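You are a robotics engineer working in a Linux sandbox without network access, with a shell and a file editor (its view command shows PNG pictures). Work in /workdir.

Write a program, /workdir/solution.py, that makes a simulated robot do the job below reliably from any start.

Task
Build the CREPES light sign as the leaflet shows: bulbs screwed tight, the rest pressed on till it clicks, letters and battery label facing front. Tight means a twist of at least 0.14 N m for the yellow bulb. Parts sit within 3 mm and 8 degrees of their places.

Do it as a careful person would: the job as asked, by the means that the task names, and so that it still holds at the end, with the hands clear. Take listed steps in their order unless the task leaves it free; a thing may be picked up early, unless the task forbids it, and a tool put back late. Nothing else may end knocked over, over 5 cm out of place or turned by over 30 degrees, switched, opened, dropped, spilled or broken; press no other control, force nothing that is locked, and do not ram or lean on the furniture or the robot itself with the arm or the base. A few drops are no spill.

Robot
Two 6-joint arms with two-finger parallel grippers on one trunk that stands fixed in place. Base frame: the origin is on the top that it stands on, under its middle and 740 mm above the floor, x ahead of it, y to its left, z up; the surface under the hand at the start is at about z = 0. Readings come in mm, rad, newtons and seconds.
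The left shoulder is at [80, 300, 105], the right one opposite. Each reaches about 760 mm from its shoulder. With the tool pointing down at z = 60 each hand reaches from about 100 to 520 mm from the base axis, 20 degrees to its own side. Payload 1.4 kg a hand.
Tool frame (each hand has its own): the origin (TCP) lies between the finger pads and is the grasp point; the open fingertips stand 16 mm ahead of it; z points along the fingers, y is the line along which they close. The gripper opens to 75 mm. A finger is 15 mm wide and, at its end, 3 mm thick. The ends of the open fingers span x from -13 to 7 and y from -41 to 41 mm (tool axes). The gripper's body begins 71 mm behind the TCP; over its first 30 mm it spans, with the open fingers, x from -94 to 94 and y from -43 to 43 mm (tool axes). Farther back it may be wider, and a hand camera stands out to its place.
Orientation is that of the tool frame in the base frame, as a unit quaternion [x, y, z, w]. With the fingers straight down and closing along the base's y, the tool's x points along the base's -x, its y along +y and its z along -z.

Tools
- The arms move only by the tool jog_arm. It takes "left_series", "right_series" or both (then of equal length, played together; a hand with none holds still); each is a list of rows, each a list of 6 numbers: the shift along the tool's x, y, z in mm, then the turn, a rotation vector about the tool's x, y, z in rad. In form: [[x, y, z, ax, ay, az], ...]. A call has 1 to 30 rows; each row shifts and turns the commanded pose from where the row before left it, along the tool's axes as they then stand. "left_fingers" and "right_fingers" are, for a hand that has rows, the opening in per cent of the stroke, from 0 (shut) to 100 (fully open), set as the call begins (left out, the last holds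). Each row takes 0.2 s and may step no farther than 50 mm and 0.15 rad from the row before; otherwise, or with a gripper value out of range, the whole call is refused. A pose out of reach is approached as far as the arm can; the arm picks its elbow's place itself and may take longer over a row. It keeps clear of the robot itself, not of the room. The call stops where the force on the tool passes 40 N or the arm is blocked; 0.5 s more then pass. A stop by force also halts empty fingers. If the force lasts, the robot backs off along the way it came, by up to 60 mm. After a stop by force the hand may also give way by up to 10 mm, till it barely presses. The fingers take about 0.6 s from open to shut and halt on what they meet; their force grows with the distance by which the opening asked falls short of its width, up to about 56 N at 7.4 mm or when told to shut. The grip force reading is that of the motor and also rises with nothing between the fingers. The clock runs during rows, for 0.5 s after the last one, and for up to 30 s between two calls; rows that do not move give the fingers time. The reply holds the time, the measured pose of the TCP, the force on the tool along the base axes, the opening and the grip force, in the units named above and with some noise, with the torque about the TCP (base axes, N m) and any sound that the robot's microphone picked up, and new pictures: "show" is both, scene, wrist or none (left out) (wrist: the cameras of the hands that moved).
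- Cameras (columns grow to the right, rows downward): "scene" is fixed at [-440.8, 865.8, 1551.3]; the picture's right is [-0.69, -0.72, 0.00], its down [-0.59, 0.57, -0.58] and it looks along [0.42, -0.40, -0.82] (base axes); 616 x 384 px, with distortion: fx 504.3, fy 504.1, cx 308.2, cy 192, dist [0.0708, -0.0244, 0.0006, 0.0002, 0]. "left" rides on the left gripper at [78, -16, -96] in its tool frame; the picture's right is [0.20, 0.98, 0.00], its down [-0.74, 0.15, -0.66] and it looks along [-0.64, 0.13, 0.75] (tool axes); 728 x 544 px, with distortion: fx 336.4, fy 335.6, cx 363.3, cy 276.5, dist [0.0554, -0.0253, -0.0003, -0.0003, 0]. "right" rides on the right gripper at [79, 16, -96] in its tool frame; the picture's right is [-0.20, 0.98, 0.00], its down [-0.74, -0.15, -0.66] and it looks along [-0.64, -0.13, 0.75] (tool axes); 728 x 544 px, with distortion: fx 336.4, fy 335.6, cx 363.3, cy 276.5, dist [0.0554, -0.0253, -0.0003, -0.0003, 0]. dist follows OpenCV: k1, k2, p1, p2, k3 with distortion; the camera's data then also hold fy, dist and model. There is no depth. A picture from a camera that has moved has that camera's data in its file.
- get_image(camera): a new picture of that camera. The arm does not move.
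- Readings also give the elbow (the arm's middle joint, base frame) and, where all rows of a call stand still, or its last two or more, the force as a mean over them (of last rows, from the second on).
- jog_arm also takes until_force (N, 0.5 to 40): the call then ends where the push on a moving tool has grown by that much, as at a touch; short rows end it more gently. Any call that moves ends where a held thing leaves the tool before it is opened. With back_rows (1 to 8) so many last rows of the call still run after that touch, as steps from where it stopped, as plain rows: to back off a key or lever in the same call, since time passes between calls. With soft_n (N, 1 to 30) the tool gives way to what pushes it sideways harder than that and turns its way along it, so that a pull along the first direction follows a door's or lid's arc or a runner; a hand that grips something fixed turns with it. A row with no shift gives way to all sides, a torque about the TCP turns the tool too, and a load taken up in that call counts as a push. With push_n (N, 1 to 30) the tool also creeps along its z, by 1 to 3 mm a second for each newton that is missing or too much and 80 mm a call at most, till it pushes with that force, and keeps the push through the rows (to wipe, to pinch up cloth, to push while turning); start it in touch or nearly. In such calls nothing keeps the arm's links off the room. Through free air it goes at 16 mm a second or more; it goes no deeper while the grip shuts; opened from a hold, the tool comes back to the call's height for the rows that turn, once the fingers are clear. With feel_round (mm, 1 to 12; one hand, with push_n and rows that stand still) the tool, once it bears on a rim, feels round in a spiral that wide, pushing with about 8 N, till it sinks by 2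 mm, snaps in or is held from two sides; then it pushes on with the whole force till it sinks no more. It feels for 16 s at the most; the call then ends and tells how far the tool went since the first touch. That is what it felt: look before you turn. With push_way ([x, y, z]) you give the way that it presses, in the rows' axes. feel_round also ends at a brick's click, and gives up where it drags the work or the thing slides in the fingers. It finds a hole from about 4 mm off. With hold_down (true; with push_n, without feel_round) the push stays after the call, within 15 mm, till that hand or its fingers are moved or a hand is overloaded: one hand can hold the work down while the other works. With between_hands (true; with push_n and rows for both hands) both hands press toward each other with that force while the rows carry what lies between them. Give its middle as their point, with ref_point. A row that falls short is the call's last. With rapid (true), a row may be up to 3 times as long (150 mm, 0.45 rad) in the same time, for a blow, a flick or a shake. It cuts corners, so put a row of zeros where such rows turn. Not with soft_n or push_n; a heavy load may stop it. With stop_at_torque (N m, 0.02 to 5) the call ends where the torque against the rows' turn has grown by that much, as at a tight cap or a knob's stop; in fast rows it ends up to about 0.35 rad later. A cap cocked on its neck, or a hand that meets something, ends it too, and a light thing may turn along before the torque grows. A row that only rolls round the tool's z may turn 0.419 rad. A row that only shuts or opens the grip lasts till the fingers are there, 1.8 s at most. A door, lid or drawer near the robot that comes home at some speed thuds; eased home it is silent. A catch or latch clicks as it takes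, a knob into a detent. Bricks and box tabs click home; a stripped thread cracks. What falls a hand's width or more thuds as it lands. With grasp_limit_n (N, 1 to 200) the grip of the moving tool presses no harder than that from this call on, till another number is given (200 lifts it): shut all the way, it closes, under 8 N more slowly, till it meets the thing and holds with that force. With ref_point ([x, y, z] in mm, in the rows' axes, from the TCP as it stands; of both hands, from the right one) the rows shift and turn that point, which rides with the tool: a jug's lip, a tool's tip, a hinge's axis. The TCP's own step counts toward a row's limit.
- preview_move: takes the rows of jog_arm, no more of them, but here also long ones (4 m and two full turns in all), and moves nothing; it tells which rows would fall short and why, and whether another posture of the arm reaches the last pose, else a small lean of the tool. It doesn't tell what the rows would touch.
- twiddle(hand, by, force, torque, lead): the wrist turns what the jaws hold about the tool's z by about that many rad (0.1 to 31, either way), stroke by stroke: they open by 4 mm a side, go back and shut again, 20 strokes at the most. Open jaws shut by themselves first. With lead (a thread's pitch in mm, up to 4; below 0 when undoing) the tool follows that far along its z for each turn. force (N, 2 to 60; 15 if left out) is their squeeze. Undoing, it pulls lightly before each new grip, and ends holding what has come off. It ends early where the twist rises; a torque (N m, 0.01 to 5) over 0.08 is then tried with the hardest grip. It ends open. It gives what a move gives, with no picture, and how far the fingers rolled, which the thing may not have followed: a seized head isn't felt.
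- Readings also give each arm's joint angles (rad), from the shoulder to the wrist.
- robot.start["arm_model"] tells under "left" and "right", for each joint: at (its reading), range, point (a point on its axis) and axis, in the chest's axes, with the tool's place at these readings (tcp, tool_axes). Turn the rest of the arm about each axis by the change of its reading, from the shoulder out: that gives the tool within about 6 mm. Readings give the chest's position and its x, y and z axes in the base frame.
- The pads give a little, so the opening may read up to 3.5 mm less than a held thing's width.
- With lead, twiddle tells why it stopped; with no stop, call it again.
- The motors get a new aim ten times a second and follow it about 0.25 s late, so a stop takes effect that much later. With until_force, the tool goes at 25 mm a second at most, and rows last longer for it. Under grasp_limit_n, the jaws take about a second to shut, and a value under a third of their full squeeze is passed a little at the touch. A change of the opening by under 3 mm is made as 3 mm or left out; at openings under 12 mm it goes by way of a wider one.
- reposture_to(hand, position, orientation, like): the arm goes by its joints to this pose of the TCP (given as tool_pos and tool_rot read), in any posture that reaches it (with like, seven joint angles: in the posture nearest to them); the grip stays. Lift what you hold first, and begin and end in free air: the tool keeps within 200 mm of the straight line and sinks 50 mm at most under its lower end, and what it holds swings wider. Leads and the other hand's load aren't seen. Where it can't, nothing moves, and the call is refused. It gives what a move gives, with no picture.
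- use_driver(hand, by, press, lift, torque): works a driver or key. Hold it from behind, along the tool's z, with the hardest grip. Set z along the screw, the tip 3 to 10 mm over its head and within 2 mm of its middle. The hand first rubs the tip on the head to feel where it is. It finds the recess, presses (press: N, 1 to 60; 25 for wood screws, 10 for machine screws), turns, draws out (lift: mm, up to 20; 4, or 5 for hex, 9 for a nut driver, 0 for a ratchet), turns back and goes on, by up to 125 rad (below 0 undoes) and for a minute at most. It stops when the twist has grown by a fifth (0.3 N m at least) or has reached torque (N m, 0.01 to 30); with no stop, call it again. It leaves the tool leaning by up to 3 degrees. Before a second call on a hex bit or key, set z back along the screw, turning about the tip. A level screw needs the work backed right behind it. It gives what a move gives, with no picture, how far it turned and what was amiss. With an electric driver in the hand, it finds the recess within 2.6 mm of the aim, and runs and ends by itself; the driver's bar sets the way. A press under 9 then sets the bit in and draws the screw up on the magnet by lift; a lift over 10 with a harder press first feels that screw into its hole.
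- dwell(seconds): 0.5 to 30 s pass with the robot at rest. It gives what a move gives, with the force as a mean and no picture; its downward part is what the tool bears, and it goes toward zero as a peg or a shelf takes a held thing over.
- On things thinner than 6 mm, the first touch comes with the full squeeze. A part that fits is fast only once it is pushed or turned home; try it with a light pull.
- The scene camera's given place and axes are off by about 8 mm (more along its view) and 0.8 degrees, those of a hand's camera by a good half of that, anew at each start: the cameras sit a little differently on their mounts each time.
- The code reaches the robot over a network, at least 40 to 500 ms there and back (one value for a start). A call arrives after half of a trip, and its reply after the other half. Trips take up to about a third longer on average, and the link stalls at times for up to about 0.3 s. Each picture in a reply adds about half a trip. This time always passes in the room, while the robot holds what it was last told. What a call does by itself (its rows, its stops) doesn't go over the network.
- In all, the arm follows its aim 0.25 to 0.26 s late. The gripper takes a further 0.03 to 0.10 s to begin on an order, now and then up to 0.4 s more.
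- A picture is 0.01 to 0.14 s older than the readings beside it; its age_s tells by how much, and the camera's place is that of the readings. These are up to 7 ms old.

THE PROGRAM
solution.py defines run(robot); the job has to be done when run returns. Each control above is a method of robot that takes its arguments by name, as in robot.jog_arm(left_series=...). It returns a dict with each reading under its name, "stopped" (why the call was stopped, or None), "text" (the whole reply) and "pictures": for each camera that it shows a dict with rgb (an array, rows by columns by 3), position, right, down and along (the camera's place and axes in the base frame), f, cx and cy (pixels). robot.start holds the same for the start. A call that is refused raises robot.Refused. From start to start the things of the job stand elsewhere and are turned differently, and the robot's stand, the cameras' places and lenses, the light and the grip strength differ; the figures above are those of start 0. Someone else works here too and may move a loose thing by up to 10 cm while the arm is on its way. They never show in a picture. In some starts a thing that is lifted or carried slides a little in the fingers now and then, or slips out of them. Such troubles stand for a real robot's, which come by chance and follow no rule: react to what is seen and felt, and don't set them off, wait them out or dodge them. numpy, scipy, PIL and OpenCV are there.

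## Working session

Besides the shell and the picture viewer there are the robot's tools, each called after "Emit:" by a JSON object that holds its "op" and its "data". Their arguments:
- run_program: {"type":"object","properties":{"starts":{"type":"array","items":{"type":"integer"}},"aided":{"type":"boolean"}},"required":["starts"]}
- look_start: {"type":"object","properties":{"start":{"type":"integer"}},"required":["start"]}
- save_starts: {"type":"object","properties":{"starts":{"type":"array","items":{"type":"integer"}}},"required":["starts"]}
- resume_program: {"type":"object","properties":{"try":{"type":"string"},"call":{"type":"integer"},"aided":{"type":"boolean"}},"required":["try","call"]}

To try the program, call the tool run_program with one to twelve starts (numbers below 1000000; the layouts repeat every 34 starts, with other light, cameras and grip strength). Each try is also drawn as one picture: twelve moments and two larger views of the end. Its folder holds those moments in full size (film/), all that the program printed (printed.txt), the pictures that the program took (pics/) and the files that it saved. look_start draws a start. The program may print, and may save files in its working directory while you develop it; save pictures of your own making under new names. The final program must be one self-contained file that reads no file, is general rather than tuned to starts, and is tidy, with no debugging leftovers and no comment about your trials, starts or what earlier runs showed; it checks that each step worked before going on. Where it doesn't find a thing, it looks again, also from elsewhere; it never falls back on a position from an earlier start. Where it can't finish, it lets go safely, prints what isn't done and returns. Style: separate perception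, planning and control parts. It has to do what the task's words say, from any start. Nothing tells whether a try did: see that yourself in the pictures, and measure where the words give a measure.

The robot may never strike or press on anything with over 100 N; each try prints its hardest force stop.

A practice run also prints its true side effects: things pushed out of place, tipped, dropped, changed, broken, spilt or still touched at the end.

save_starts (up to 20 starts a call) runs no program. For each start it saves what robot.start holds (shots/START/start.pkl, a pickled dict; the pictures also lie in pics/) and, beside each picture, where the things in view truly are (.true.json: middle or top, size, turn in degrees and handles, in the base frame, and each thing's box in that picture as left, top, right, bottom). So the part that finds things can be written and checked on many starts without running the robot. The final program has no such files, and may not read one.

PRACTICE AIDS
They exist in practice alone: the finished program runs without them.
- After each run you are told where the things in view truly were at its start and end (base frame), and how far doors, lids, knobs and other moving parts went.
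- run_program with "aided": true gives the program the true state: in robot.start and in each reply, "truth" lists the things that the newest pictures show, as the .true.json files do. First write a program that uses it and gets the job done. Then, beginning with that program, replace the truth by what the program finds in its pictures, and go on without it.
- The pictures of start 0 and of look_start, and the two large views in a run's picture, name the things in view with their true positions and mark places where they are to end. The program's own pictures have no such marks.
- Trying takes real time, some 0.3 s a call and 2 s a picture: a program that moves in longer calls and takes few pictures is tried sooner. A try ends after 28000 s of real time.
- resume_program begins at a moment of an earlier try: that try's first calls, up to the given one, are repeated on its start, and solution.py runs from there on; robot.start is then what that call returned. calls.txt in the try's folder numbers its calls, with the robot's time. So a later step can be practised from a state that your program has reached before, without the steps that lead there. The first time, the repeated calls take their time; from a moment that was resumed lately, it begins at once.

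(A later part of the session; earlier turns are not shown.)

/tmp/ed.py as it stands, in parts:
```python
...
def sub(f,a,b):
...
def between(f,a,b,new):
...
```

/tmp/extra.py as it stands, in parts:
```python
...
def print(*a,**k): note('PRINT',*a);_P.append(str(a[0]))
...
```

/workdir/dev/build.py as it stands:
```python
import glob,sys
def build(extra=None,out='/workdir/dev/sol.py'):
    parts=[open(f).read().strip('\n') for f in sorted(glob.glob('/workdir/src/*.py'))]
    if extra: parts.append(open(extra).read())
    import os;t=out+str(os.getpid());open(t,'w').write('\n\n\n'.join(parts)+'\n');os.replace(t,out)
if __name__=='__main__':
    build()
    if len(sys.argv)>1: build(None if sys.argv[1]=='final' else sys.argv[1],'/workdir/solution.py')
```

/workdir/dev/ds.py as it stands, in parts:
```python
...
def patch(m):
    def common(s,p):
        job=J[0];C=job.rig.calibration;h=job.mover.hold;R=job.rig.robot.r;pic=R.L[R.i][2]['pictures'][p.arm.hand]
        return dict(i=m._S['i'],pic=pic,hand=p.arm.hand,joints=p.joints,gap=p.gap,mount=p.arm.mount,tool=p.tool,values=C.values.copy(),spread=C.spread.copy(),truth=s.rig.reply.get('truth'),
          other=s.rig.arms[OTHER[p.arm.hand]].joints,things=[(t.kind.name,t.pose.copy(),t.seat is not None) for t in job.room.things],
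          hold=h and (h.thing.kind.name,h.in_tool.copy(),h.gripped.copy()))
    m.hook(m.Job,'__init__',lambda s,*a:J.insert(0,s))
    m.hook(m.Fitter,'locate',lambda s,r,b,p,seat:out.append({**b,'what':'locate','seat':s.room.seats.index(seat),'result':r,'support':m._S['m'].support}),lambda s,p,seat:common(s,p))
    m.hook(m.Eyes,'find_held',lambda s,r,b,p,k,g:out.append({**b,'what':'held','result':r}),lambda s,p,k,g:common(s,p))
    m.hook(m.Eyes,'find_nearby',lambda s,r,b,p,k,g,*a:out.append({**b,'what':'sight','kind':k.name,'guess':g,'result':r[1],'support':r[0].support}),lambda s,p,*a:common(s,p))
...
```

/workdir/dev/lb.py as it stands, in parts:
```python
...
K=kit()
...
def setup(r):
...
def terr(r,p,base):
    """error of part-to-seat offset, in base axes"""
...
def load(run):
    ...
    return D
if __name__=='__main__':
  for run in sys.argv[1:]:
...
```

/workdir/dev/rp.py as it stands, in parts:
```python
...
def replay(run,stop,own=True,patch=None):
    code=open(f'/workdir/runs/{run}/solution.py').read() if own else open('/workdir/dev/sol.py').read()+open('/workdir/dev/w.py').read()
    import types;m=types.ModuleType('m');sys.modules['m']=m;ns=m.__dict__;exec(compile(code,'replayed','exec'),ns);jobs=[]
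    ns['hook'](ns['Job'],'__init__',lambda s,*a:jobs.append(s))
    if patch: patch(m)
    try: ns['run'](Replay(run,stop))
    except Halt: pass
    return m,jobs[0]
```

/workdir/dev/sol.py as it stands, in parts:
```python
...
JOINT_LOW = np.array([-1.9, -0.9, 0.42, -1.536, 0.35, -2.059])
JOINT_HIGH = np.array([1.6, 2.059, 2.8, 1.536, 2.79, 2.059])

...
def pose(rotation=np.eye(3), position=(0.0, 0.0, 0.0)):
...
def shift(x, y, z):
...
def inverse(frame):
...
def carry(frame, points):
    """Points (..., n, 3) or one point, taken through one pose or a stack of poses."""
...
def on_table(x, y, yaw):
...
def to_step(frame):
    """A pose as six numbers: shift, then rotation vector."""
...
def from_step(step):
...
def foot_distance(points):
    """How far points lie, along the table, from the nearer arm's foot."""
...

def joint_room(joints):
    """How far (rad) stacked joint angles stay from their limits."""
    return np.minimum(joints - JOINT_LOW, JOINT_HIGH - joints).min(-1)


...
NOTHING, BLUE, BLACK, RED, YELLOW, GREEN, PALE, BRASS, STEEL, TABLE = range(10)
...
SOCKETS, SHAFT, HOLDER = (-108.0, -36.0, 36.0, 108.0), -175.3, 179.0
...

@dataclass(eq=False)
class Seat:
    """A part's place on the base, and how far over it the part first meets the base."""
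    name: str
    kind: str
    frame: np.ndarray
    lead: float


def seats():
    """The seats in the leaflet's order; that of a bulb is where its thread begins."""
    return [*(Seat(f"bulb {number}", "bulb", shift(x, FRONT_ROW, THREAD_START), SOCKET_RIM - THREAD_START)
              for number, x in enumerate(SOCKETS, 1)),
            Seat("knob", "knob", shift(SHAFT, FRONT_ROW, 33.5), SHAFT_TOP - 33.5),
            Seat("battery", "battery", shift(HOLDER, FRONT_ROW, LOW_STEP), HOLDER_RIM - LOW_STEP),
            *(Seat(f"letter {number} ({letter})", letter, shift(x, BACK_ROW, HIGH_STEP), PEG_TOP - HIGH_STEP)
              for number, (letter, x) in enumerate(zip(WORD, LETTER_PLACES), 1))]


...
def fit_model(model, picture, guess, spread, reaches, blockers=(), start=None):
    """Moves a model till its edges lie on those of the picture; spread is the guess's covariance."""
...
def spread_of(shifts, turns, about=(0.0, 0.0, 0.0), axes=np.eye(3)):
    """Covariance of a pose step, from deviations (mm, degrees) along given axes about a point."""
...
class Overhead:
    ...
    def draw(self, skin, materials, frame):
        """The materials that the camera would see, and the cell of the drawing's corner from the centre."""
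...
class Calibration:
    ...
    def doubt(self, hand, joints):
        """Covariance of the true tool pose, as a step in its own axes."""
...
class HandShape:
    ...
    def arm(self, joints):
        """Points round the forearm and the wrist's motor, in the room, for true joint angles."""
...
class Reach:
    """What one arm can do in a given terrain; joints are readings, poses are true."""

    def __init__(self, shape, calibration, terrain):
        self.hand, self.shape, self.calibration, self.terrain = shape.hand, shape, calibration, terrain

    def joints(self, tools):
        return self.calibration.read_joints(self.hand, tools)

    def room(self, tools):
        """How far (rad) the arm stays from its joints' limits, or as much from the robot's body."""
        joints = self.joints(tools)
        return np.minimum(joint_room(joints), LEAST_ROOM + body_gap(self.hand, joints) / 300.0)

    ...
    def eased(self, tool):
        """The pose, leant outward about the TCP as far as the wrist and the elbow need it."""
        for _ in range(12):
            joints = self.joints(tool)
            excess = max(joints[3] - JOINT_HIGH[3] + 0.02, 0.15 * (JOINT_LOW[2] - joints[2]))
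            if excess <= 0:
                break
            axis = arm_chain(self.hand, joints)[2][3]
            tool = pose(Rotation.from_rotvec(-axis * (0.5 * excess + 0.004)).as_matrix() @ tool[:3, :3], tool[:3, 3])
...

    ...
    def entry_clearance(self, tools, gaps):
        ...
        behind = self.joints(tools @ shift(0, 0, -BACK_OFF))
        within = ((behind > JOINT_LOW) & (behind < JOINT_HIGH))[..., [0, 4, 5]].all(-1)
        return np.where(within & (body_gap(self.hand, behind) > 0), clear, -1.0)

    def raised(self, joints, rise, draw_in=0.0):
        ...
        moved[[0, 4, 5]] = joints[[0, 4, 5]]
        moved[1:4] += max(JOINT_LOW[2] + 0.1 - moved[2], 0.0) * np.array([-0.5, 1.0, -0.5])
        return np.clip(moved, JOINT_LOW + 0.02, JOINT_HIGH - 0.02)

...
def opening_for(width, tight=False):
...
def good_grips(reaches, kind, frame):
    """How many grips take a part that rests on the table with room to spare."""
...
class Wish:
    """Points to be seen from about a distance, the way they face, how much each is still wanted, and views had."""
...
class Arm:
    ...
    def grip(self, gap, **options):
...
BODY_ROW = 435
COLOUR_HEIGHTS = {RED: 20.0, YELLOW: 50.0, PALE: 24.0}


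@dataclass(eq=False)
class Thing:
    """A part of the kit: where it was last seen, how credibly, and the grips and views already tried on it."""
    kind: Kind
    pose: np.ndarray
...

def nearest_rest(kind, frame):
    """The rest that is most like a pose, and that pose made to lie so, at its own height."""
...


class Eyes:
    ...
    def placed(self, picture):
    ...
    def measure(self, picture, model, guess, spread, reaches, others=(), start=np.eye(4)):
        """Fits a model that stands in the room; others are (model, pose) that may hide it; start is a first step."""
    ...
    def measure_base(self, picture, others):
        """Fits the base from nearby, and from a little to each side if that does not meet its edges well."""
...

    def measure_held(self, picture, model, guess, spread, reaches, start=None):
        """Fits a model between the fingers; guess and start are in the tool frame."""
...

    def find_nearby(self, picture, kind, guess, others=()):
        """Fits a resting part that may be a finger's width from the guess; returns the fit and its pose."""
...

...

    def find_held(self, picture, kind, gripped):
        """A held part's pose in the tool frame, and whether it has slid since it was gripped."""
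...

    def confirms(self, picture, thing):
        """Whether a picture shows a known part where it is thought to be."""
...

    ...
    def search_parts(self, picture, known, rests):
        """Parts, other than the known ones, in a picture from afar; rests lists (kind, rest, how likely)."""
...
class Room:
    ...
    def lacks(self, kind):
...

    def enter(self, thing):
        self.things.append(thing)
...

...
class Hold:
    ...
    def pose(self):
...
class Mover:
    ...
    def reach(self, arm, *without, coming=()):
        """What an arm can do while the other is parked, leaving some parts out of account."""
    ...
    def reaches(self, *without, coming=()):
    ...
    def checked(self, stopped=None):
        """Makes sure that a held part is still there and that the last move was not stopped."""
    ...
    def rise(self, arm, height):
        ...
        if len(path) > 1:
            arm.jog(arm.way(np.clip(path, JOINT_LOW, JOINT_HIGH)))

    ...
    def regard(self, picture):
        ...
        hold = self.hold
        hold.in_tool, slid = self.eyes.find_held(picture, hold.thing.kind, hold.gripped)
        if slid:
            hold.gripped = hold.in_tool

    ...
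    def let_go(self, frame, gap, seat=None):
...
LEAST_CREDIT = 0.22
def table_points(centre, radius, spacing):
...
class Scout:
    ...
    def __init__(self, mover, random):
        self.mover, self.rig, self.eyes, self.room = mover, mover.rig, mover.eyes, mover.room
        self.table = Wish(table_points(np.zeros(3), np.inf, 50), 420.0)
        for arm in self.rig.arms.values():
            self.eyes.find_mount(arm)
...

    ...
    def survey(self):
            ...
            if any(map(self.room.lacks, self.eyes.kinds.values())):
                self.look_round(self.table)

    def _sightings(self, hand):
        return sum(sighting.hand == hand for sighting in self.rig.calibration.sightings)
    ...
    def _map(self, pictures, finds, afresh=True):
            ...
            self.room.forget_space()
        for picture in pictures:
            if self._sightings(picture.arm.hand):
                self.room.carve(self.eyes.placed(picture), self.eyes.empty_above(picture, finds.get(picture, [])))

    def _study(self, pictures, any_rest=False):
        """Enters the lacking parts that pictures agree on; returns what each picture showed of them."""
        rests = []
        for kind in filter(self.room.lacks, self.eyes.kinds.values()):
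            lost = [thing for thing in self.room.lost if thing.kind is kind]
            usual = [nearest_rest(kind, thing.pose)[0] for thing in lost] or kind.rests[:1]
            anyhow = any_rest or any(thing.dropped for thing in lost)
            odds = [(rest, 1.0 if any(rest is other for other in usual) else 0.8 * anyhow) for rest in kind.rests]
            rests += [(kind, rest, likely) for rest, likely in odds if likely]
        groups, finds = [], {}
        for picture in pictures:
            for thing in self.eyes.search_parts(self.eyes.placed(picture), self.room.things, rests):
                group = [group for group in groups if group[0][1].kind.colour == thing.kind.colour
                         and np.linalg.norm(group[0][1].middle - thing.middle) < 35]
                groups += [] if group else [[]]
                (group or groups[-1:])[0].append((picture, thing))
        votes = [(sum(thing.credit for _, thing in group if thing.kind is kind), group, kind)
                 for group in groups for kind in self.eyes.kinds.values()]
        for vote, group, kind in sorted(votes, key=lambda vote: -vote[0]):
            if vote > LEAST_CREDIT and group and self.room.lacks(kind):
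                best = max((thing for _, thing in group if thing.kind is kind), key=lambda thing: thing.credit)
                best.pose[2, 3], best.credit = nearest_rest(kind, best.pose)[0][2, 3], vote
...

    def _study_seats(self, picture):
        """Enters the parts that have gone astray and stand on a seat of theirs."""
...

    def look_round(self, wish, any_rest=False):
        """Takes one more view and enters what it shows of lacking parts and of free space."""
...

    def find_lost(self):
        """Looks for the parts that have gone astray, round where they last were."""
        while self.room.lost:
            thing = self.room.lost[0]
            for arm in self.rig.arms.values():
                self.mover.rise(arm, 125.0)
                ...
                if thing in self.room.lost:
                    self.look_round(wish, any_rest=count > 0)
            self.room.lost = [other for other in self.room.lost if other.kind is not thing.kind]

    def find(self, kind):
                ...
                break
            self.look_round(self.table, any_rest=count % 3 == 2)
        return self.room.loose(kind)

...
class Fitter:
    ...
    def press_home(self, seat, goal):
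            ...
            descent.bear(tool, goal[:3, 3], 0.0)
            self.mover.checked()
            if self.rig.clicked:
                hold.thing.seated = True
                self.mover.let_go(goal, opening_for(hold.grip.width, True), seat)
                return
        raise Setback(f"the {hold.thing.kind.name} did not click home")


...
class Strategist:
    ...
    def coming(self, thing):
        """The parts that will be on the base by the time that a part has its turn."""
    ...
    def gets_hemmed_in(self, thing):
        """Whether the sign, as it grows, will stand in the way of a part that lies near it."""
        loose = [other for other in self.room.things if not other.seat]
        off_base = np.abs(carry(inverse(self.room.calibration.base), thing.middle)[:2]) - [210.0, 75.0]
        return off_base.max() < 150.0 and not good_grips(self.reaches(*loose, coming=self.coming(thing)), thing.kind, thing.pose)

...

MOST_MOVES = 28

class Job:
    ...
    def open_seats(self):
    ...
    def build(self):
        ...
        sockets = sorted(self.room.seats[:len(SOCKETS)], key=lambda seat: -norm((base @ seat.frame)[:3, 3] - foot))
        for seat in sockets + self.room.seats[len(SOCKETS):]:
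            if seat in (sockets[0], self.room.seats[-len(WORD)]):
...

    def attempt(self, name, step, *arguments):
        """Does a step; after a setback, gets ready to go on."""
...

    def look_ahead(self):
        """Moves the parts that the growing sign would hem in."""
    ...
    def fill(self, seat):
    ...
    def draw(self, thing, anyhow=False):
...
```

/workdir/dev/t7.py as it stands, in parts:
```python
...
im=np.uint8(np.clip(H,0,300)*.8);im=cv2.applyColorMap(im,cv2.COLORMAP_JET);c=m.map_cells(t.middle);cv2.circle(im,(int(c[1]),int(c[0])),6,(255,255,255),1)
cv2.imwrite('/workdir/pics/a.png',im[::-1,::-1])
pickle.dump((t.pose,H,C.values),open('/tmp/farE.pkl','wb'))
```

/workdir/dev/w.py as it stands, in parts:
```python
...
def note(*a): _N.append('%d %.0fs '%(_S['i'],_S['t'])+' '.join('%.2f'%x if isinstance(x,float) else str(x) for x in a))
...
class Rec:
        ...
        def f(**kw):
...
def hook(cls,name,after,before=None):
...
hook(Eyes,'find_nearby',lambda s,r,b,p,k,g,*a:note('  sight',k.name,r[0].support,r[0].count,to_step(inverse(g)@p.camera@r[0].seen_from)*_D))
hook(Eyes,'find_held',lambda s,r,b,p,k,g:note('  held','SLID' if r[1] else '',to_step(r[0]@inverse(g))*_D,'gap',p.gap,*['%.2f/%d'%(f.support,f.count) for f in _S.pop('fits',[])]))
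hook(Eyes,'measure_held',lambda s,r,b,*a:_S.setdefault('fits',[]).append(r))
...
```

```bash
cd /workdir/dev; cat > e1.py <<'E'
from ed import *
sub('10','JOINT_HIGH = np.array([1.6, 2.059, 2.8, 1.536, 2.79, 2.059])','JOINT_HIGH = np.array([1.6, 2.059, 2.8, 1.52, 2.79, 2.059])')
sub('10','''def joint_room(joints):
    """How far (rad) stacked joint angles stay from their limits."""
    return np.minimum(joints - JOINT_LOW, JOINT_HIGH - joints).min(-1)''','''def joint_room(joints, low=JOINT_LOW, high=JOINT_HIGH):
    """How far (rad) stacked joint angles stay from their limits."""
    return np.minimum(joints - low, high - joints).min(-1)''')
sub('60','''    """What one arm can do in a given terrain; joints are readings, poses are true."""
''','''    """What one arm can do in a given terrain; joints are readings, poses are true, and limits hold for both."""
''')
sub('60','''shape, calibration, terrain

    def joints''','''shape, calibration, terrain
        error = calibration.error(self.hand, calibration.USUAL_POSTURE)
        self.low, self.high = JOINT_LOW - np.minimum(error, 0.0), JOINT_HIGH - np.maximum(error, 0.0)

    def joints''')
sub('60','np.minimum(joint_room(joints), LEAST','np.minimum(joint_room(joints, self.low, self.high), LEAST')
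sub('60','joints[3] - JOINT_HIGH[3] + 0.02, 0.15 * (JOINT_LOW[2] - joints[2])','joints[3] - self.high[3] + 0.02, 0.15 * (self.low[2] - joints[2])')
sub('60','((behind > JOINT_LOW) & (behind < JOINT_HIGH))','((behind > self.low) & (behind < self.high))')
sub('60','max(JOINT_LOW[2] + 0.1 - moved[2], 0.0)','max(self.low[2] + 0.1 - moved[2], 0.0)')
sub('60','np.clip(moved, JOINT_LOW + 0.02, JOINT_HIGH - 0.02)','np.clip(moved, self.low + 0.02, self.high - 0.02)')
sub('80','np.clip(path, JOINT_LOW, JOINT_HIGH)','np.clip(path, reach.low, reach.high)')

sub('75','''def nearest_rest(kind, frame):''','''@dataclass(eq=False)
class Clue:
    """What pictures have shown at one place, as (picture, thing), and the views that were aimed at it."""
    finds: list
    views: list = field(default_factory=list)

    def is_about(self, thing):
        first = self.finds[0][1]
        return first.kind.colour == thing.kind.colour and norm(first.middle - thing.middle) < 35

    def vote(self, kind):
        return sum(thing.credit for _, thing in self.finds if thing.kind is kind)

    def best(self, kind):
        return max((thing for _, thing in self.finds if thing.kind is kind), key=lambda thing: thing.credit)


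def nearest_rest(kind, frame):''')
sub('78','''    def enter(self, thing):''','''    def is_taken(self, place):
        """Whether a known part covers a place on the table."""
        return any(norm((carry(thing.pose, thing.kind.skin) - place)[:, :2], axis=1).min() < 12.0 for thing in self.things)

    def enter(self, thing):''')
between('81','        groups, finds = [], {}\n','    def _study_seats','''        for picture in pictures:
            for thing in self.eyes.search_parts(self.eyes.placed(picture), self.room.things, rests):
                clue = next((clue for clue in self.clues if clue.is_about(thing)), None)
                if clue:
                    clue.finds.append((picture, thing))
                else:
                    self.clues.append(Clue([(picture, thing)]))
        finds = {}
        for vote, clue, kind in self._votes():
            if vote > LEAST_CREDIT and clue in self.clues and self.room.lacks(kind):
                self.clues.remove(clue)
                best = clue.best(kind)
                if kind.colour != PALE or not self.room.is_taken(best.middle):
                    best.pose[2, 3], best.credit = nearest_rest(kind, best.pose)[0][2, 3], vote
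                    self.room.enter(best)
                    for picture, thing in clue.finds:
                        finds.setdefault(picture, []).append(thing)
        return finds

    def _votes(self):
        """(vote, clue, kind) for the lacking parts; pale ones come last, since glare on the others looks like them."""
        votes = [(clue.vote(kind), clue, kind) for clue in self.clues for kind in filter(self.room.lacks, self.eyes.kinds.values())]
        return sorted((vote for vote in votes if vote[0] > 0), key=lambda vote: (vote[2].colour == PALE, -vote[0]))

''')
sub('81','''        self.table = Wish(table_points(np.zeros(3), np.inf, 50), 420.0)
''','''        self.table, self.clues = Wish(table_points(np.zeros(3), np.inf, 50), 420.0), []
''')
sub('81','''                self.look_round(self.table)

''','''                self.search(self.table)

''')
sub('81','''    def find_lost(self):''','''    def search(self, wish, any_rest=False):
        """Follows up the best clue to a lacking part; with none, or in vain, looks as wished."""
        known = len(self.room.things)
        for _, clue, kind in [vote for vote in self._votes() if len(vote[1].views) < 2][:1]:
            self.look_round(Wish(carry(clue.best(kind).pose, kind.model.corners), 250.0, tried=clue.views), any_rest)
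        if len(self.room.things) == known:
            self.look_round(wish, any_rest)

    def find_lost(self):''')
sub('81','''            thing = self.room.lost[0]
''','''            thing, self.clues = self.room.lost[0], []
''')
sub('81','self.look_round(wish, any_rest=count > 0)','self.search(wish, any_rest=count > 0)')
sub('81','self.look_round(self.table, any_rest=count % 3 == 2)','self.search(self.table, any_rest=count % 3 == 2)')

sub('86','''        """Whether the sign, as it grows, will stand in the way of a part that lies near it."""''','''        """Whether the sign, as it grows, will stand in the way of a part that lies near it or far beyond it."""''')
sub('86','''        return off_base.max() < 150.0 and not good_grips(self.reaches(*loose, coming=self.coming(thing)), thing.kind, thing.pose)''',
'''        at_risk = off_base.max() < 150.0 or foot_distance(thing.middle) > 560.0
        return at_risk and not good_grips(self.reaches(*loose, coming=self.coming(thing)), thing.kind, thing.pose)''')
between('90','        for seat in sockets + self.room.seats','    def attempt','''        knob, battery, *letters = self.room.seats[len(SOCKETS):]
        for step in (sockets, [knob], [battery], letters[:3], letters[3:]):
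            if step[0] in (sockets[0], letters[0]):
                self.look_ahead()
            for seat in step * 2:
                if seat in self.open_seats():
                    self.fill(seat)

''')
sub('90','MOST_MOVES = 28','MOST_MOVES = 20')
sub('82','''            self.mover.checked()
            if self.rig.clicked:
                hold.thing.seated = True
                self.mover.let_go(goal, opening_for(hold.grip.width, True), seat)
                return
''','''            if self.rig.clicked:
                hold.thing.seated = True
                self.mover.let_go(goal, opening_for(hold.grip.width, True), seat)
                return
            self.mover.checked()
''')
E
cat ed.py; python3 e1.py; python3 build.py; cat ../src/30*.py | sed -n 1,117p; cat /tmp/ds?.txt
```

```text
import os; os.chdir('/workdir')
def sub(f,a,b):
    f=[x for x in os.listdir('src') if x.startswith(f)][0] if not f.startswith('dev') else '../'+f
    f='src/'+f;s=open(f).read(); assert s.count(a)>=1,(f,a); open(f,'w').write(s.replace(a,b,1))
def between(f,a,b,new):
    f='src/'+[x for x in os.listdir('src') if x.startswith(f)][0];s=open(f).read();i=s.index(a);j=s.index(b,i) if b else len(s);open(f,'w').write(s[:i]+new+s[j:])
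# ----------------------------------------------------------------------------------------------
# The kit: shapes of its parts (origin under the middle, x to the reader's right, y to the back)
# ----------------------------------------------------------------------------------------------

WORD = "CREPES"
FRONT_ROW, BACK_ROW, LOW_STEP, HIGH_STEP = -40.0, 45.0, 30.5, 62.0
SOCKETS, SHAFT, HOLDER = (-108.0, -36.0, 36.0, 108.0), -175.3, 179.0
LETTER_PLACES = 62.0 * (np.arange(6) - 2.5)
SOCKET_RIM, SHAFT_TOP, HOLDER_RIM, PEG_TOP = 49.4, 46.0, 52.6, 73.0
GLOBE_CENTRE, GLOBE_RADIUS = 46.5, 20.1
BLOCK_FLOOR, BLOCK_TOP = 4.0, 22.0
THREAD_START, THREAD_LENGTH, THREAD_PITCH = 41.5, 11.5, 3.6
KIT_COUNTS = {"bulb": len(SOCKETS), "knob": 1, "battery": 1, **{letter: WORD.count(letter) for letter in WORD}}


@dataclass(eq=False)
class Seat:
    """A part's place on the base, and how far over it the part first meets the base."""
    name: str
    kind: str
    frame: np.ndarray
    lead: float


def seats():
    """The seats in the leaflet's order; that of a bulb is where its thread begins."""
    return [*(Seat(f"bulb {number}", "bulb", shift(x, FRONT_ROW, THREAD_START), SOCKET_RIM - THREAD_START)
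              for number, x in enumerate(SOCKETS, 1)),
            Seat("knob", "knob", shift(SHAFT, FRONT_ROW, 33.5), SHAFT_TOP - 33.5),
            Seat("battery", "battery", shift(HOLDER, FRONT_ROW, LOW_STEP), HOLDER_RIM - LOW_STEP),
            *(Seat(f"letter {number} ({letter})", letter, shift(x, BACK_ROW, HIGH_STEP), PEG_TOP - HIGH_STEP)
              for number, (letter, x) in enumerate(zip(WORD, LETTER_PLACES), 1))]


def arc(x, y, rx, ry, first, last, count):
    angles = np.radians(np.linspace(first, last, count))
    return np.c_[x + rx * np.cos(angles), y + ry * np.sin(angles)]


def pen_stroke(path, width, cap):
    """The outline of a stroke along a path, with square ends that stand out by cap."""
    ahead = unit(np.gradient(path, axis=0, edge_order=2))
    aside = ahead[np.r_[0, :len(path), -1], ::-1] * [width / 2, -width / 2]
    path = np.vstack([path[0] - cap * ahead[0], path, path[-1] + cap * ahead[-1]])
    return np.vstack([path + aside, (path - aside)[::-1]])


def glyph(letter):
    """The loops of a letter's red face, as (x, z) seen from the front."""
    stem = [(-23, 87), (-23, 17), (-11, 17), (-11, 44)]
    eye = np.vstack([[(-11, 75)], arc(1.6, 65.5, 9.5, 9.5, 90, -90, 9), [(-11, 56)]])
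    return {
        "C": [pen_stroke(np.vstack([arc(0.9, 63, 18, 18, 42.5, 180, 10), arc(0.9, 40, 18, 18, 180, 317.5, 10)]), 12, 6)],
        "E": [[(-22.4, 17), (22.4, 17), (22.4, 28.7), (-10.8, 28.7), (-10.8, 46.2), (16.2, 46.2), (16.2, 57.8),
               (-10.8, 57.8), (-10.8, 75.4), (22.4, 75.4), (22.4, 87), (-22.4, 87)]],
        "P": [np.vstack([stem, arc(1.6, 65.5, 21.5, 21.5, -90, 90, 13)]), eye],
        "R": [np.vstack([stem, [(-3.8, 44), (9, 17), (22.3, 17)], arc(1.6, 65.5, 21.5, 21.5, -70, 90, 12)]), eye],
        "S": [pen_stroke(np.vstack([arc(0, 66.3, 16.7, 14.7, 32.5, 245.5, 15),
                                    arc(0, 36.9, 16.7, 14.7, 65.5, -147.5, 15)]), 12, 2.5)],
    }[letter]


def letter_model(letter):
    face = Prism(glyph(letter), -10, 10, RED, frame=pose(turn(0, np.pi / 2)))
    return Model([box(-25, 25, -15, 15, 0, 17, BLACK, 0.6), face], 2.5)


def bulb_model():
    globe = arc(0, GLOBE_CENTRE, GLOBE_RADIUS, GLOBE_RADIUS, -39, 89.9, 13)
    globe[-1, 0] = 0.0
    return Model([Lathe([(0, 0), (6.7, 0), (12.95, 5.8), (12.95, 21.2), (0, 21.2)], STEEL),
                  Lathe(np.vstack([[(0, 21.2), (12.5, 21.2), (13.9, 29)], globe]), YELLOW)], 2.0)


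def globe_model():
    globe = arc(0, GLOBE_CENTRE, GLOBE_RADIUS, GLOBE_RADIUS, -89.9, 89.9, 19)
    globe[[0, -1], 0] = 0.0
    return Model([Lathe(globe, YELLOW)], 2.0)


def knob_model():
    return Model([Lathe([(0, 0), (14, 0), (14, 19.5), (12.5, 21), (0, 21)], PALE)], 1.8)


def battery_model():
    return Model([box(-20, 20, -14, 14, 0, 75, PALE, 2.0)], 2.5)


def base_model():
    ring = [(13.5, LOW_STEP), (18.5, LOW_STEP), (18.5, SOCKET_RIM), (15.1, SOCKET_RIM), (13.5, SOCKET_RIM - 1.5)]
    holder = [rectangle(-24.3, 24.3, -18.4, 18.4), rectangle(-20.4, 20.4, -14.3, 14.3)[::-1]]
    solids = [box(-210, 210, -74.9, 74.9, 0, LOW_STEP, BLUE, 1.5),
              box(-210, 210, 15, 74.9, LOW_STEP - 4, HIGH_STEP, BLUE, 1.5),
              Prism(holder, LOW_STEP, HOLDER_RIM, BLACK, 0.3, shift(HOLDER, FRONT_ROW, 0)),
              rod(SHAFT, FRONT_ROW, 6.8, LOW_STEP, 33.5, STEEL), pin(SHAFT, FRONT_ROW, 2.9, 33.5, SHAFT_TOP, STEEL)]
    solids += [Lathe(ring, BLACK, shift(x, FRONT_ROW, 0)) for x in SOCKETS]
    solids += [rod(x, FRONT_ROW, 4, LOW_STEP - 1, 31, BRASS) for x in SOCKETS]
    solids += [pin(x + dx, BACK_ROW, 2.65, HIGH_STEP, PEG_TOP, BRASS) for x in LETTER_PLACES for dx in (-13, 13)]
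    return Model(solids, 4.0)


# Sections of a finger in the tool frame: z, front x, back x, inner face, outer face at front and at back.
FINGER = [(16.2, 6.7, -5.5, 0.0, 2.8, 2.8), (-12.2, 8.3, -26.6, 0.0, 6.6, 2.5), (-54.6, 9.4, -65.8, 3.0, 23.2, 8.0)]
FINGER_ROOT = (-66.0, 10.0, -100.0, 0.0, 23.0, 12.0)
STROKE = 75.0


def finger_rings(sections, side):
    return np.array([[(front, side * inner, z), (front, side * thick, z), (back, side * thin, z),
                      (back, side * inner, z)] for z, front, back, inner, thick, thin in sections])


def fingers_model(sides, gap):
    rings = [finger_rings(FINGER, side) + [0, side * gap / 2, 0] for side in sides]
    model = Model([Hull(ring[k:k + 2].reshape(-1, 3), BLACK) for ring in rings for k in (0, 1)], 2.0)
    model.sharp[:] = False
    return model
```

```bash
sleep 500; cat /tmp/ds?.txt
```

```text
(no output)
```

```bash
cat /tmp/ds?.txt; ps aux | grep "ds.py" | head; ls -la /workdir/runs/014_*/ds.pkl; cd /workdir; grep -c "Clue" src/*.py | grep -v ":0"
```

```text
517 1412s real 171.74 cpu 171.38 7 prints, last: ['The sign is built.']
405 1176s real 117.94 cpu 289.39 4 prints, last: ['The sign is built.']
480 1365s real 180.54 cpu 468.13 6 prints, last: ['The sign is built.']
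466 1357s real 209.43 cpu 675.57 2 prints, last: ['The sign is built.']
447 1220s real 138.53 cpu 813.01 2 prints, last: ['The sign is built.']
agent     8656  0.0  0.0   4320  2672 ?        S    01:33   0:00 grep ds.py
-rw-r--r-- 1 agent agent 2298583 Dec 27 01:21 /workdir/runs/014_start10/ds.pkl
-rw-r--r-- 1 agent agent 2278961 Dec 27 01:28 /workdir/runs/014_start11/ds.pkl
-rw-r--r-- 1 agent agent 2476751 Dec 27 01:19 /workdir/runs/014_start14/ds.pkl
-rw-r--r-- 1 agent agent 2314890 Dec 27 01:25 /workdir/runs/014_start15/ds.pkl
-rw-r--r-- 1 agent agent 2668556 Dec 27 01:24 /workdir/runs/014_start16/ds.pkl
-rw-r--r-- 1 agent agent 2468464 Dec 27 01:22 /workdir/runs/014_start4/ds.pkl
-rw-r--r-- 1 agent agent 2594719 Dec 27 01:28 /workdir/runs/014_start6/ds.pkl
-rw-r--r-- 1 agent agent 2284129 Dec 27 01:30 /workdir/runs/014_start7/ds.pkl
-rw-r--r-- 1 agent agent 2814064 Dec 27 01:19 /workdir/runs/014_start8/ds.pkl
src/75_eyes.py:1
src/81_scout.py:1
```

```bash
cd /workdir/dev; cat > lh.py <<'E'
"""held dataset helpers"""
from lb import *
def held(run): return [r for r in load(run) if r['what']=='held']
def true_mid(r):
    """true middle of the held part in the tool frame (as calibrated)"""
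    n=r['hold'][0];w={'bulb':'yellow'}.get(n,n if len(n)>1 else 'letter '+n.lower());T=[t for t in r['truth'] or [] if w in t['name']]
    mid=carry(r['tool']@r['hold'][1],K[n].model.middle)
    if not T: return None
    t=min(T,key=lambda t:norm(np.array(t['centre'])-mid));C=on_table(*r['values'][-3:])
    return carry(inverse(r['tool'])@C@inverse(r['B']),np.array(t['centre'],float))
def show(cases,cols=4):
    ims=[]
    for run,i in cases:
        r=[r for r in held('014_start%d'%run) if r['i']==i][0];E,p,_=setup(r);k=K[r['hold'][0]];T,slid=E.find_held(p,k,r['hold'][2])
        t=true_mid(r);print(run,i,k.name,slid,None if t is None else (t-carry(T,k.model.middle)).round(1))
        p.hidden=p.body;im=draw(p,[(k.model,inverse(p.arm.mount)@T)],crop=(180,0,560,400));cv2.putText(im,'%d:%d'%(run,i),(3,14),0,.5,(0,255,255));ims.append(im)
    ims+=[ims[0]*0]*(-len(ims)%cols)
    cv2.imwrite('/workdir/pics/a.png',np.vstack([np.hstack(ims[k:k+cols]) for k in range(0,len(ims),cols)]))
if __name__=='__main__': show([tuple(map(int,a.split(':'))) for a in sys.argv[1:]])
E
python3 lh.py 10:394 6:458 14:359 4:351 16:298 8:359 8:407 11:378
```

```text
10 394 S False [ 1.7 -1.3 -0.6]
6 458 S False [ 1.5  1.7 -1.5]
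14 359 P False [1.9 1.3 0.7]
4 351 C False [-3.1  0.4  1.1]
16 298 C False [ 1.5  2.3 -2.9]
8 359 E False [25.1  0.9 15.7]
8 407 P False [ 4.   0.4 29.1]
11 378 P False [0.7 0.2 0. ]
```

View /workdir/pics/a.png

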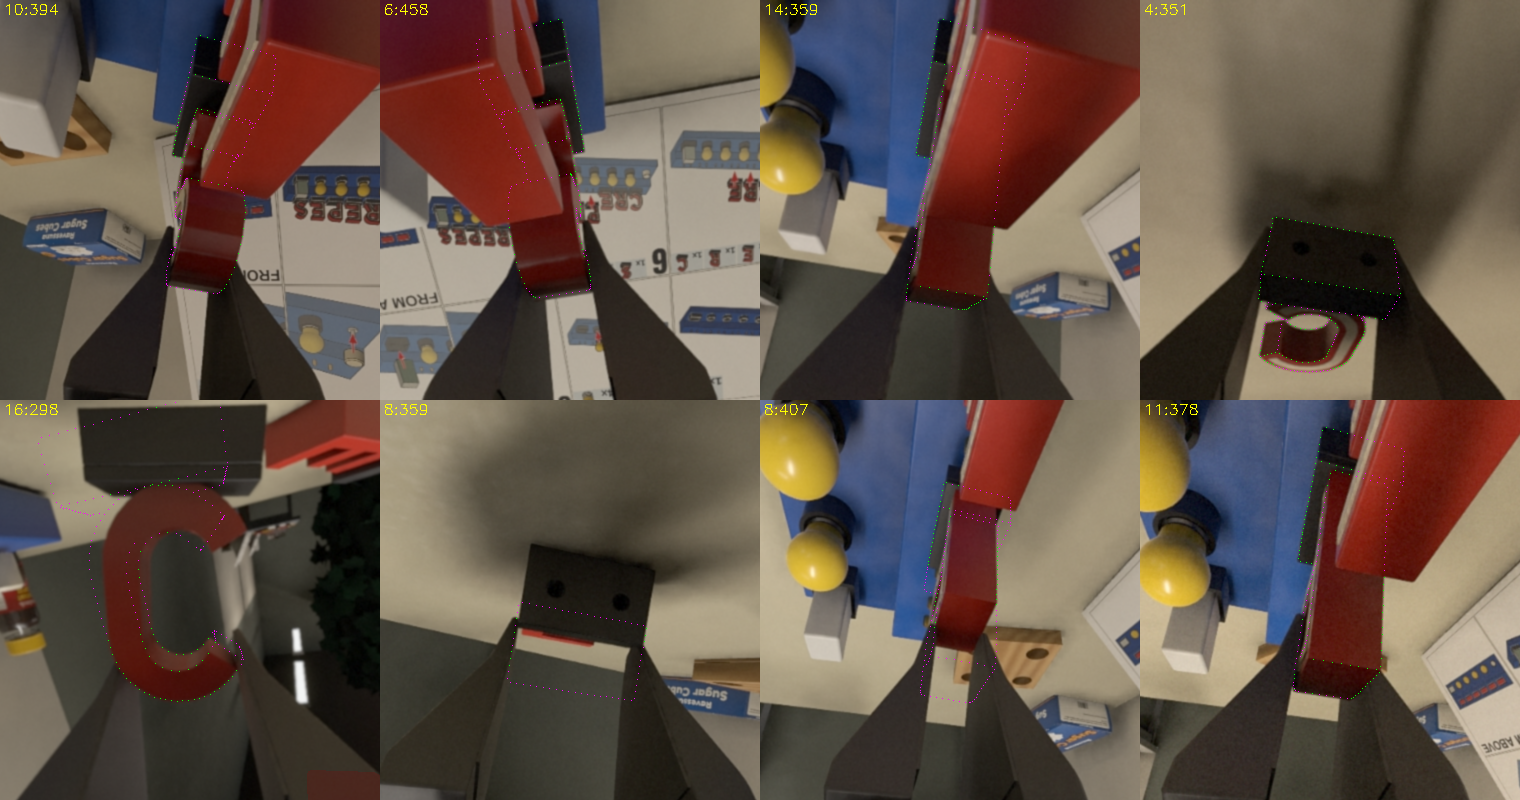

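```bash
cd /workdir/dev; cat > e1.py <<'E'
from ed import *
between('75','    def measure_held(','    def find_nearby','''    def measure_held(self, picture, model, guess, shifts, turns, reaches, others):
        """Fits a model between the fingers; the guess and its deviations (mm, degrees) are in the tool frame."""
        into, spread = inverse(picture.arm.mount), spread_of(shifts, turns, inverse(guess)[:3, 3], guess[:3, :3].T)
        blockers = [(self.fingers[side], into @ shift(0, side * picture.gap / 2, 0)) for side in (-1, 1)]
        blockers += [(other, inverse(picture.camera) @ at) for other, at in others]
        hidden, picture.hidden = picture.hidden, picture.body
        fit = fit_model(model, picture, into @ guess, spread, reaches, blockers)
        picture.hidden = hidden
        return fit

''')
between('75','    def find_held(','    def confirms','''    def find_held(self, picture, kind, gripped, others):
        """A held part's pose in the tool frame, and whether it has slid since it was gripped."""
        def fitted(step, shifts, turns, reaches):
            guess = from_step(np.array(step, float)) @ gripped
            return self.measure_held(picture, kind.model, guess, shifts, 0.5 if kind.name == "bulb" else turns, reaches, others)

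        def merit(fit):
            return fit.support * fit.count

        firm = loose = fitted(np.zeros(6), [1.5, 0.7, 1.5], [1.0, 1.5, 1.0], [9, 6, 3, 2, 1.5])
        for enough, steps, twist in ((0.7, SHORT_SLIDES, 1.5), (0.5, LONG_SLIDES, 5.0)):
            if loose.support < enough:
                leeway = [6.0, 0.7, 6.0], [twist, 12.0, twist]
                likely = sorted(steps, key=lambda step: -merit(fitted(step, *leeway, [16, 6])))[:4]
                loose = max([loose] + [fitted(step, *leeway, [16, 10, 6, 3, 2, 1.5]) for step in likely], key=merit)
        slid = loose.support > firm.support + 0.2 and loose.count > firm.count
        return picture.arm.mount @ (loose if slid else firm).seen_from, slid

''')
sub('75','''PALE: 24.0}
''','''PALE: 24.0}
# The steps (mm and rad, in the tool frame) by which a held part may have slid and turned.
SHORT_SLIDES = [(x, 0, z, 0, pitch, 0) for x, z, pitch in ((0, 0, 0), (0, 0, 0.2), (0, 0, -0.2), (7, 3, 0), (-7, 3, 0), (0, 7, 0))]
LONG_SLIDES = [(x, 0, z, 0, pitch, 0) for pitch in (0, 0.4, -0.4, 0.9, -0.9)
               for x, z in ((0, 0), (0, 14), (0, 27), (14, 8), (-14, 8), (14, 21), (-14, 21), (27, 12), (-27, 12))]
LONG_SLIDES += [(0, 0, 0, x, 0, z) for x, z in ((0.17, 0), (-0.17, 0), (0, 0.17), (0, -0.17))]
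''')
sub('80','''        hold.in_tool, slid = self.eyes.find_held(picture, hold.thing.kind, hold.gripped)
''','''        near = [(thing.kind.model, thing.pose) for thing in self.room.things
                if thing is not hold.thing and norm(thing.middle - picture.camera[:3, 3]) < 150]
        hold.in_tool, slid = self.eyes.find_held(picture, hold.thing.kind, hold.gripped, near)
''')
sub('dev/w.py',"hook(Eyes,'find_held',lambda s,r,b,p,k,g:note('  held','SLID' if r[1] else '',to_step(r[0]@inverse(g))*_D,'gap',p.gap,*['%.2f/%d'%(f.support,f.count) for f in _S.pop('fits',[])]))","hook(Eyes,'find_held',lambda s,r,b,p,k,g,*a:note('  held','SLID' if r[1] else '',to_step(r[0]@inverse(g))*_D,'gap',p.gap,len(_S['fits']),*['%.2f/%d'%(f.support,f.count) for F in [_S.pop('fits')] for f in (F[0],max(F[-4:],key=lambda f:f.support))]))")
sub('dev/ds.py',"lambda s,r,b,p,k,g:out.append({**b,'what':'held','result':r}),lambda s,p,k,g:common(s,p))","lambda s,r,b,*a:out.append({**b,'what':'held','result':r}),lambda s,p,*a:common(s,p))")
sub('dev/lh.py',"T,slid=E.find_held(p,k,r['hold'][2])","T,slid=E.find_held(p,k,r['hold'][2],near(r,p))")
sub('dev/lh.py',"def show(","def near(r,p): return [(K[n].model,T) for n,T,s in r['things'] if s and norm(carry(T,K[n].model.middle)-p.camera[:3,3])<150]\ndef show(")
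E
python3 e1.py; time python3 lh.py 10:394 6:458 14:359 4:351 16:298 8:359 8:407 8:414
```

```text
10 394 S False [ 1.7 -1.3 -0.7]
6 458 S False [ 1.5  1.8 -2.1]
14 359 P False [1.9 1.3 0.7]
4 351 C False [-3.1  0.4  1.1]
16 298 C True [ 1.4 -1.7 -2.8]
8 359 E True [9.3 1.2 0.8]
8 407 P True [-0.  -0.8  1.2]
8 414 P True [ 1.8 -2.9  4. ]
real	0m7.536s
user	0m7.510s
sys	0m0.191s
```

View /workdir/pics/a.png

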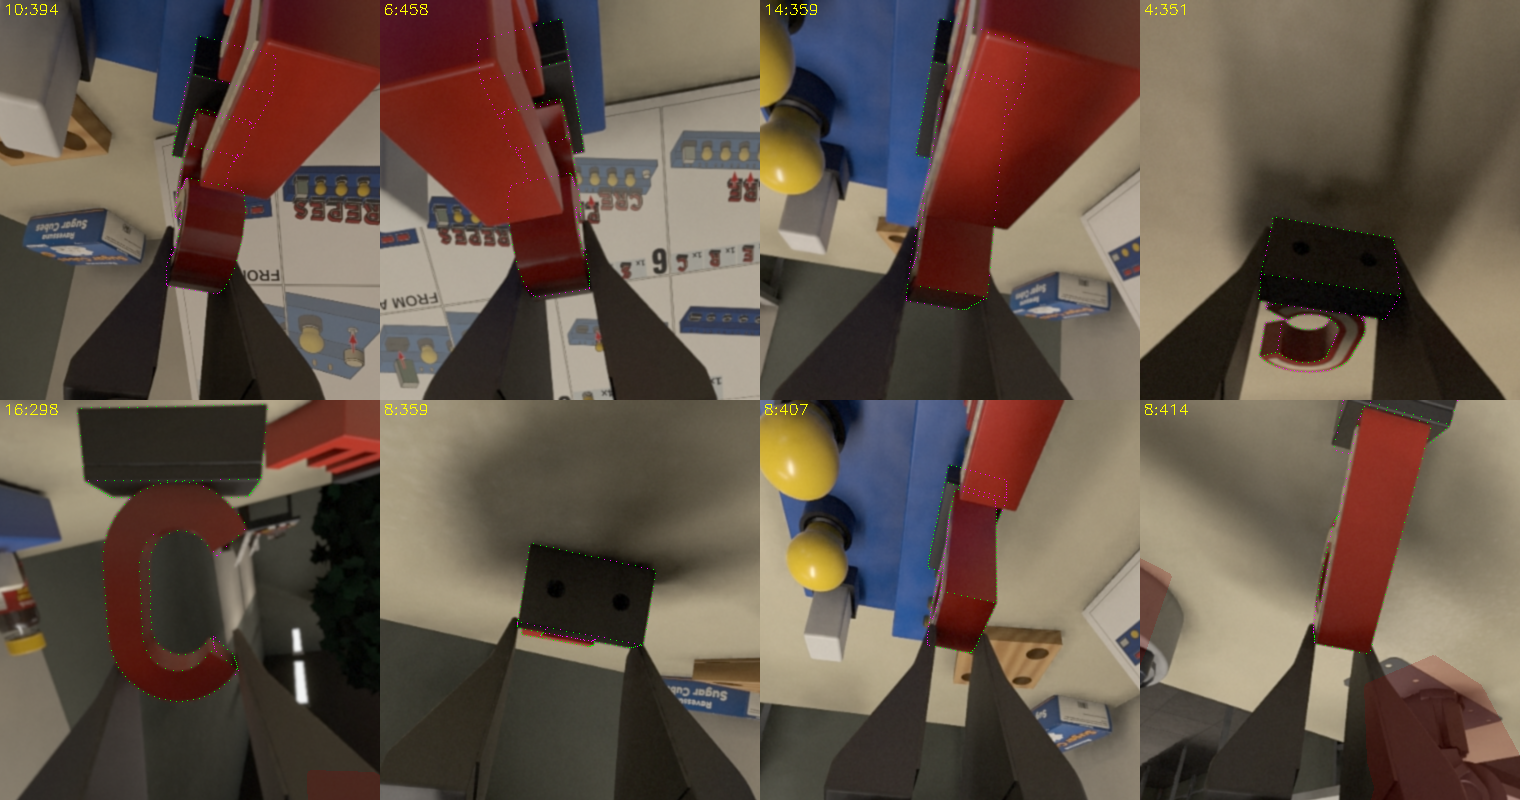

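```bash
cd /workdir/dev; cat > t10.py <<'E'
from lh import *
n=0;t0=time.process_time()
for run in sys.argv[1:]:
    for r in held('014_start'+run):
        E,p,_=setup(r);k=K[r['hold'][0]];T,slid=E.find_held(p,k,r['hold'][2],near(r,p));n+=1
        d=deg(to_step(T@inverse(r['result'][0])));t=true_mid(r)
        if slid or r['result'][1] or norm(d[:3])>1.5 or norm(d[3:])>1.5: print(run,r['i'],k.name,r['result'][1],slid,d.round(1),None if t is None else ((t-carry(r['result'][0],k.model.middle)).round(1),(t-carry(T,k.model.middle)).round(1)))
print(n,(time.process_time()-t0)/n)
E
(python3 t10.py 8 10 16 6 7 > /tmp/a.txt 2>&1 & sleep 3; python3 t10.py 14 4 15 11 > /tmp/b.txt 2>&1; wait); cat /tmp/a.txt /tmp/b.txt | sed 's/array//g'; cd ..; show(){ awk -v a=$2 -v b=$3 '$1>=a && $1<=b' runs/014_start$1/notes.txt | cut -c1-170; echo ---; }; show 10 353 362; show 16 334 372
```

```text
8 359 E False True [16.4  0.5 15.3  0.7 -1.   0.7] (([25.1,  0.9, 15.7]), ([9.3, 1.2, 0.8]))
8 407 P False True [ 6.4  1.  27.1 -0.  -4.6  1.1] (([ 4. ,  0.4, 29.1]), ([-0. , -0.8,  1.2]))
8 413 P False True [ 6.5  0.  25.6  5.6  7.3 -1.5] (([11.3, -3.7, 23.7]), ([ 1.2, -0.6,  0.2]))
8 414 P False True [14.3  0.6 22.1 -1.8 47.1 -0.2] (([33.2, -1.8,  7.2]), ([ 1.8, -2.9,  4. ]))
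16 298 C False True [ 1.3 -2.6 -0.6 -3.4 -1.2 10.5] (([ 1.5,  2.3, -2.9]), ([ 1.4, -1.7, -2.8]))
16 394 E True True [ 0. -0. -0. -0. -0.  0.] (([0.5, 1. , 1. ]), ([0.5, 1. , 1. ]))
16 409 P True True [ 0. -0. -0. -0.  0. -0.] (([ 0.2, 14.3, 12.1]), ([ 0.2, 14.3, 12.1]))
313 0.17790098716932906
14 429 S True True [-2.1  1.1  5.8  1.5 -4.3  0.7] (([-8.1,  0.9,  2.7]), ([-4.3,  0.8, -0.8]))
15 246 battery True True [-0.3  0.1  0.4 -0.3 -0.1 -0.1] (([-1.7, -6.9, -2.5]), ([-1.3, -7.2, -2.9]))
15 300 R True True [-4.  -0.4  6.8 -0.7 -1.9 -0.9] (([-5.5, -6.3,  8.5]), ([-0.6, -6.7,  2.8]))
11 43 bulb False True [-1.9  0.1  1.3 -0.7 11.2  0.7] (([ 4.2,  0.3, -1.6]), ([ 3.9, -0. , -1.1]))
11 346 E True True [-0.  0.  0.  0.  0. -0.] (([-0. ,  0.5, -0.3]), ([-0. ,  0.5, -0.3]))
225 0.15346647017777776
354 1033s   took 19.10 [-1.1  0.  -1.   0.  -0.1  0. ] F [2.3, -0.5, -0.6]
355 1036s   held  [-0.1  0.5 -0.8 -0.   0.2 -0.3] gap 19.10 0.55/98 0.57/102 0.57/102 0.57/102 0.57/102 0.57/102 0.57/102
355 1036s PRINT letter 5 (E): the base is not where it was
357 1047s look 380.00 ('right', [353.0, -238.0, 309.0])
358 1054s look 380.00 ('right', [245.0, -196.0, 275.0])
359 1058s look 380.00 ('right', [344.0, -12.0, 394.0])
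360 1062s look 380.00 ('right', [374.0, -359.0, 359.0])
361 1065s look 380.00 ('right', [55.0, -109.0, 316.0])
362 1067s   held  [ 0.2  0.5 -1.   0.  -0.  -0.2] gap 19.10 0.73/141
---
335 960s   took 45.10 [ 1.3  0.  -1.   0.   0.1 -0. ] F [-0.7, 0.5, -0.7]
336 966s   held  [ 0.8  0.1  0.   0.8 -0.3 -0.1] gap 45.10 0.61/171 0.61/171 0.61/172 0.61/171 0.61/171 0.61/171 0.61/171
336 966s PRINT letter 2 (R): the base is not where it was
338 976s look 380.00 ('right', [350.0, -19.0, 398.0])
339 979s look 380.00 ('right', [305.0, -169.0, 309.0])
340 985s look 380.00 ('right', [221.0, -111.0, 327.0])
341 988s look 380.00 ('right', [337.0, -17.0, 468.0])
342 992s look 380.00 ('right', [425.0, -301.0, 381.0])
343 993s   held  [ 1.   0.1 -0.2  0.7 -0.4  0. ] gap 45.10 0.76/227
344 997s   held  [ 1.   0.1 -0.   0.6 -0.3 -0.1] gap 45.10 0.76/223
347 1001s   put
347 1001s PLAN letter 2 (R) [521. 381.  44.] l/32>[544.  79.  62.]u cpu 0.7
349 1006s   sight R 0.81 251 [-1.1  1.  -0.4 -0.   0.2  0.2]
351 1009s   took 45.10 [-0.1  0.   0.5  0.  -0.  -0. ] F [-1.5, -1.3, 0.5]
352 1016s   held  [ 0.6  0.1  0.1  0.1 -0.1 -0.3] gap 45.10 0.63/189 0.63/190 0.63/190 0.63/190 0.63/190 0.63/190 0.63/190
352 1016s PRINT letter 2 (R): the base is not where it was
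355 1029s look 380.00 ('right', [349.0, -17.0, 396.0])
356 1031s look 380.00 ('right', [305.0, -166.0, 310.0])
357 1038s look 380.00 ('right', [220.0, -112.0, 324.0])
358 1041s look 380.00 ('right', [337.0, -18.0, 468.0])
359 1044s look 380.00 ('right', [426.0, -301.0, 381.0])
360 1045s   held  [ 0.8  0.1 -0.2  0.1 -0.1 -0.1] gap 45.10 0.76/245
361 1049s   held  [ 0.5  0.1 -0.   0.1  2.5  0. ] gap 45.10 0.64/174 0.64/175 0.64/175 0.64/175 0.64/175 0.64/175 0.64/175
364 1053s   put
364 1053s PLAN letter 2 (R) [502. 300.  44.] l/42>[544.  80.  62.]u cpu 0.7
366 1058s   sight R 0.79 234 [ 0.1  0.1  0.3 -0.  -0.3 -0.3]
369 1062s   took 44.80 [-0.4  0.  -1.6 -0.  -0.2 -0. ] F [-1.8, -0.5, 0.3]
370 1068s   held  [-0.8  0.   1.7  0.5  0.5 -0.1] gap 44.80 0.68/183 0.73/195 0.73/195 0.73/195 0.73/195 0.73/195 0.73/195
370 1068s BASE RELEASED
370 1068s   seat [-0.5 -7.6 44.8 -1.3  0.3 -1. ] 0.85/143 moved [1.4 6.1 6.8] TRUE [521.0, 102.0, 151.0] yaw -100.0 tilt 2
372 1072s   held  [-0.8  0.1  1.8  0.5  0.6 -0.1] gap 44.80 0.63/180 0.71/196 0.71/196 0.71/197 0.71/197 0.71/196 0.71/197
372 1072s   seat [ 1.9  4.2 23.6  0.8 -0.7 -0.3] 0.79/142 moved [-2.3 -5.1 -0.4] TRUE [530.0, 99.0, 128.0] yaw -99.0 tilt 1
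---
```

```bash
cd /workdir/dev; cat > t11.py <<'E'
from lh import *
ims=[]
for run,i in [tuple(map(int,a.split(':'))) for a in sys.argv[1:]]:
    r=[r for r in held('014_start%d'%run) if r['i']==i][0];E,p,others=setup(r);C=E.calibration
    f=E.measure_base(p,others);into=inverse(p.camera)
    g=E.measure(p,E.base,C.base,spread_of(4,.5),[24,14,9,6,3,2,1.5],others)
    print(run,i,'%.2f/%d/%d'%(f.support,f.count,f.shown),deg(to_step(inverse(C.base)@p.camera@f.seen_from)).round(1),'%.2f/%d'%(g.support,g.count),deg(to_step(inverse(C.base)@p.camera@g.seen_from)).round(1),np.degrees(r['joints']).round(),terr(r,p,C.base), np.sqrt(np.diag(C.doubt(r['hand'],r['joints'])))[:3])
    ims.append(draw(p,[(E.base,into@C.base)])[:400])
ims+=[ims[0]*0]*(len(ims)%2)
cv2.imwrite('/workdir/pics/a.png',np.vstack([np.hstack(ims[k:k+2]) for k in range(0,len(ims),2)]))
E
python3 t11.py 10:355 16:336 16:352 16:370
```

```text
Traceback (most recent call last):
  File "/workdir/dev/t11.py", line 7, in <module>
    print(run,i,'%.2f/%d/%d'%(f.support,f.count,f.shown),deg(to_step(inverse(C.base)@p.camera@f.seen_from)).round(1),'%.2f/%d'%(g.support,g.count),deg(to_step(inverse(C.base)@p.camera@g.seen_from)).round(1),np.degrees(r['joints']).round(),terr(r,p,C.base), np.sqrt(np.diag(C.doubt(r['hand'],r['joints'])))[:3])
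                                                                                                                                                                                                                                               ~~~~^^^^^^^^^^^^
  File "/workdir/dev/lb.py", line 21, in terr
    n=r['hold'][0];w={'bulb':'yellow'}.get(n,n if len(n)>1 else 'letter '+n.lower());seat=seats()[r['seat']]
                                                                                                  ~^^^^^^^^
KeyError: 'seat'
```

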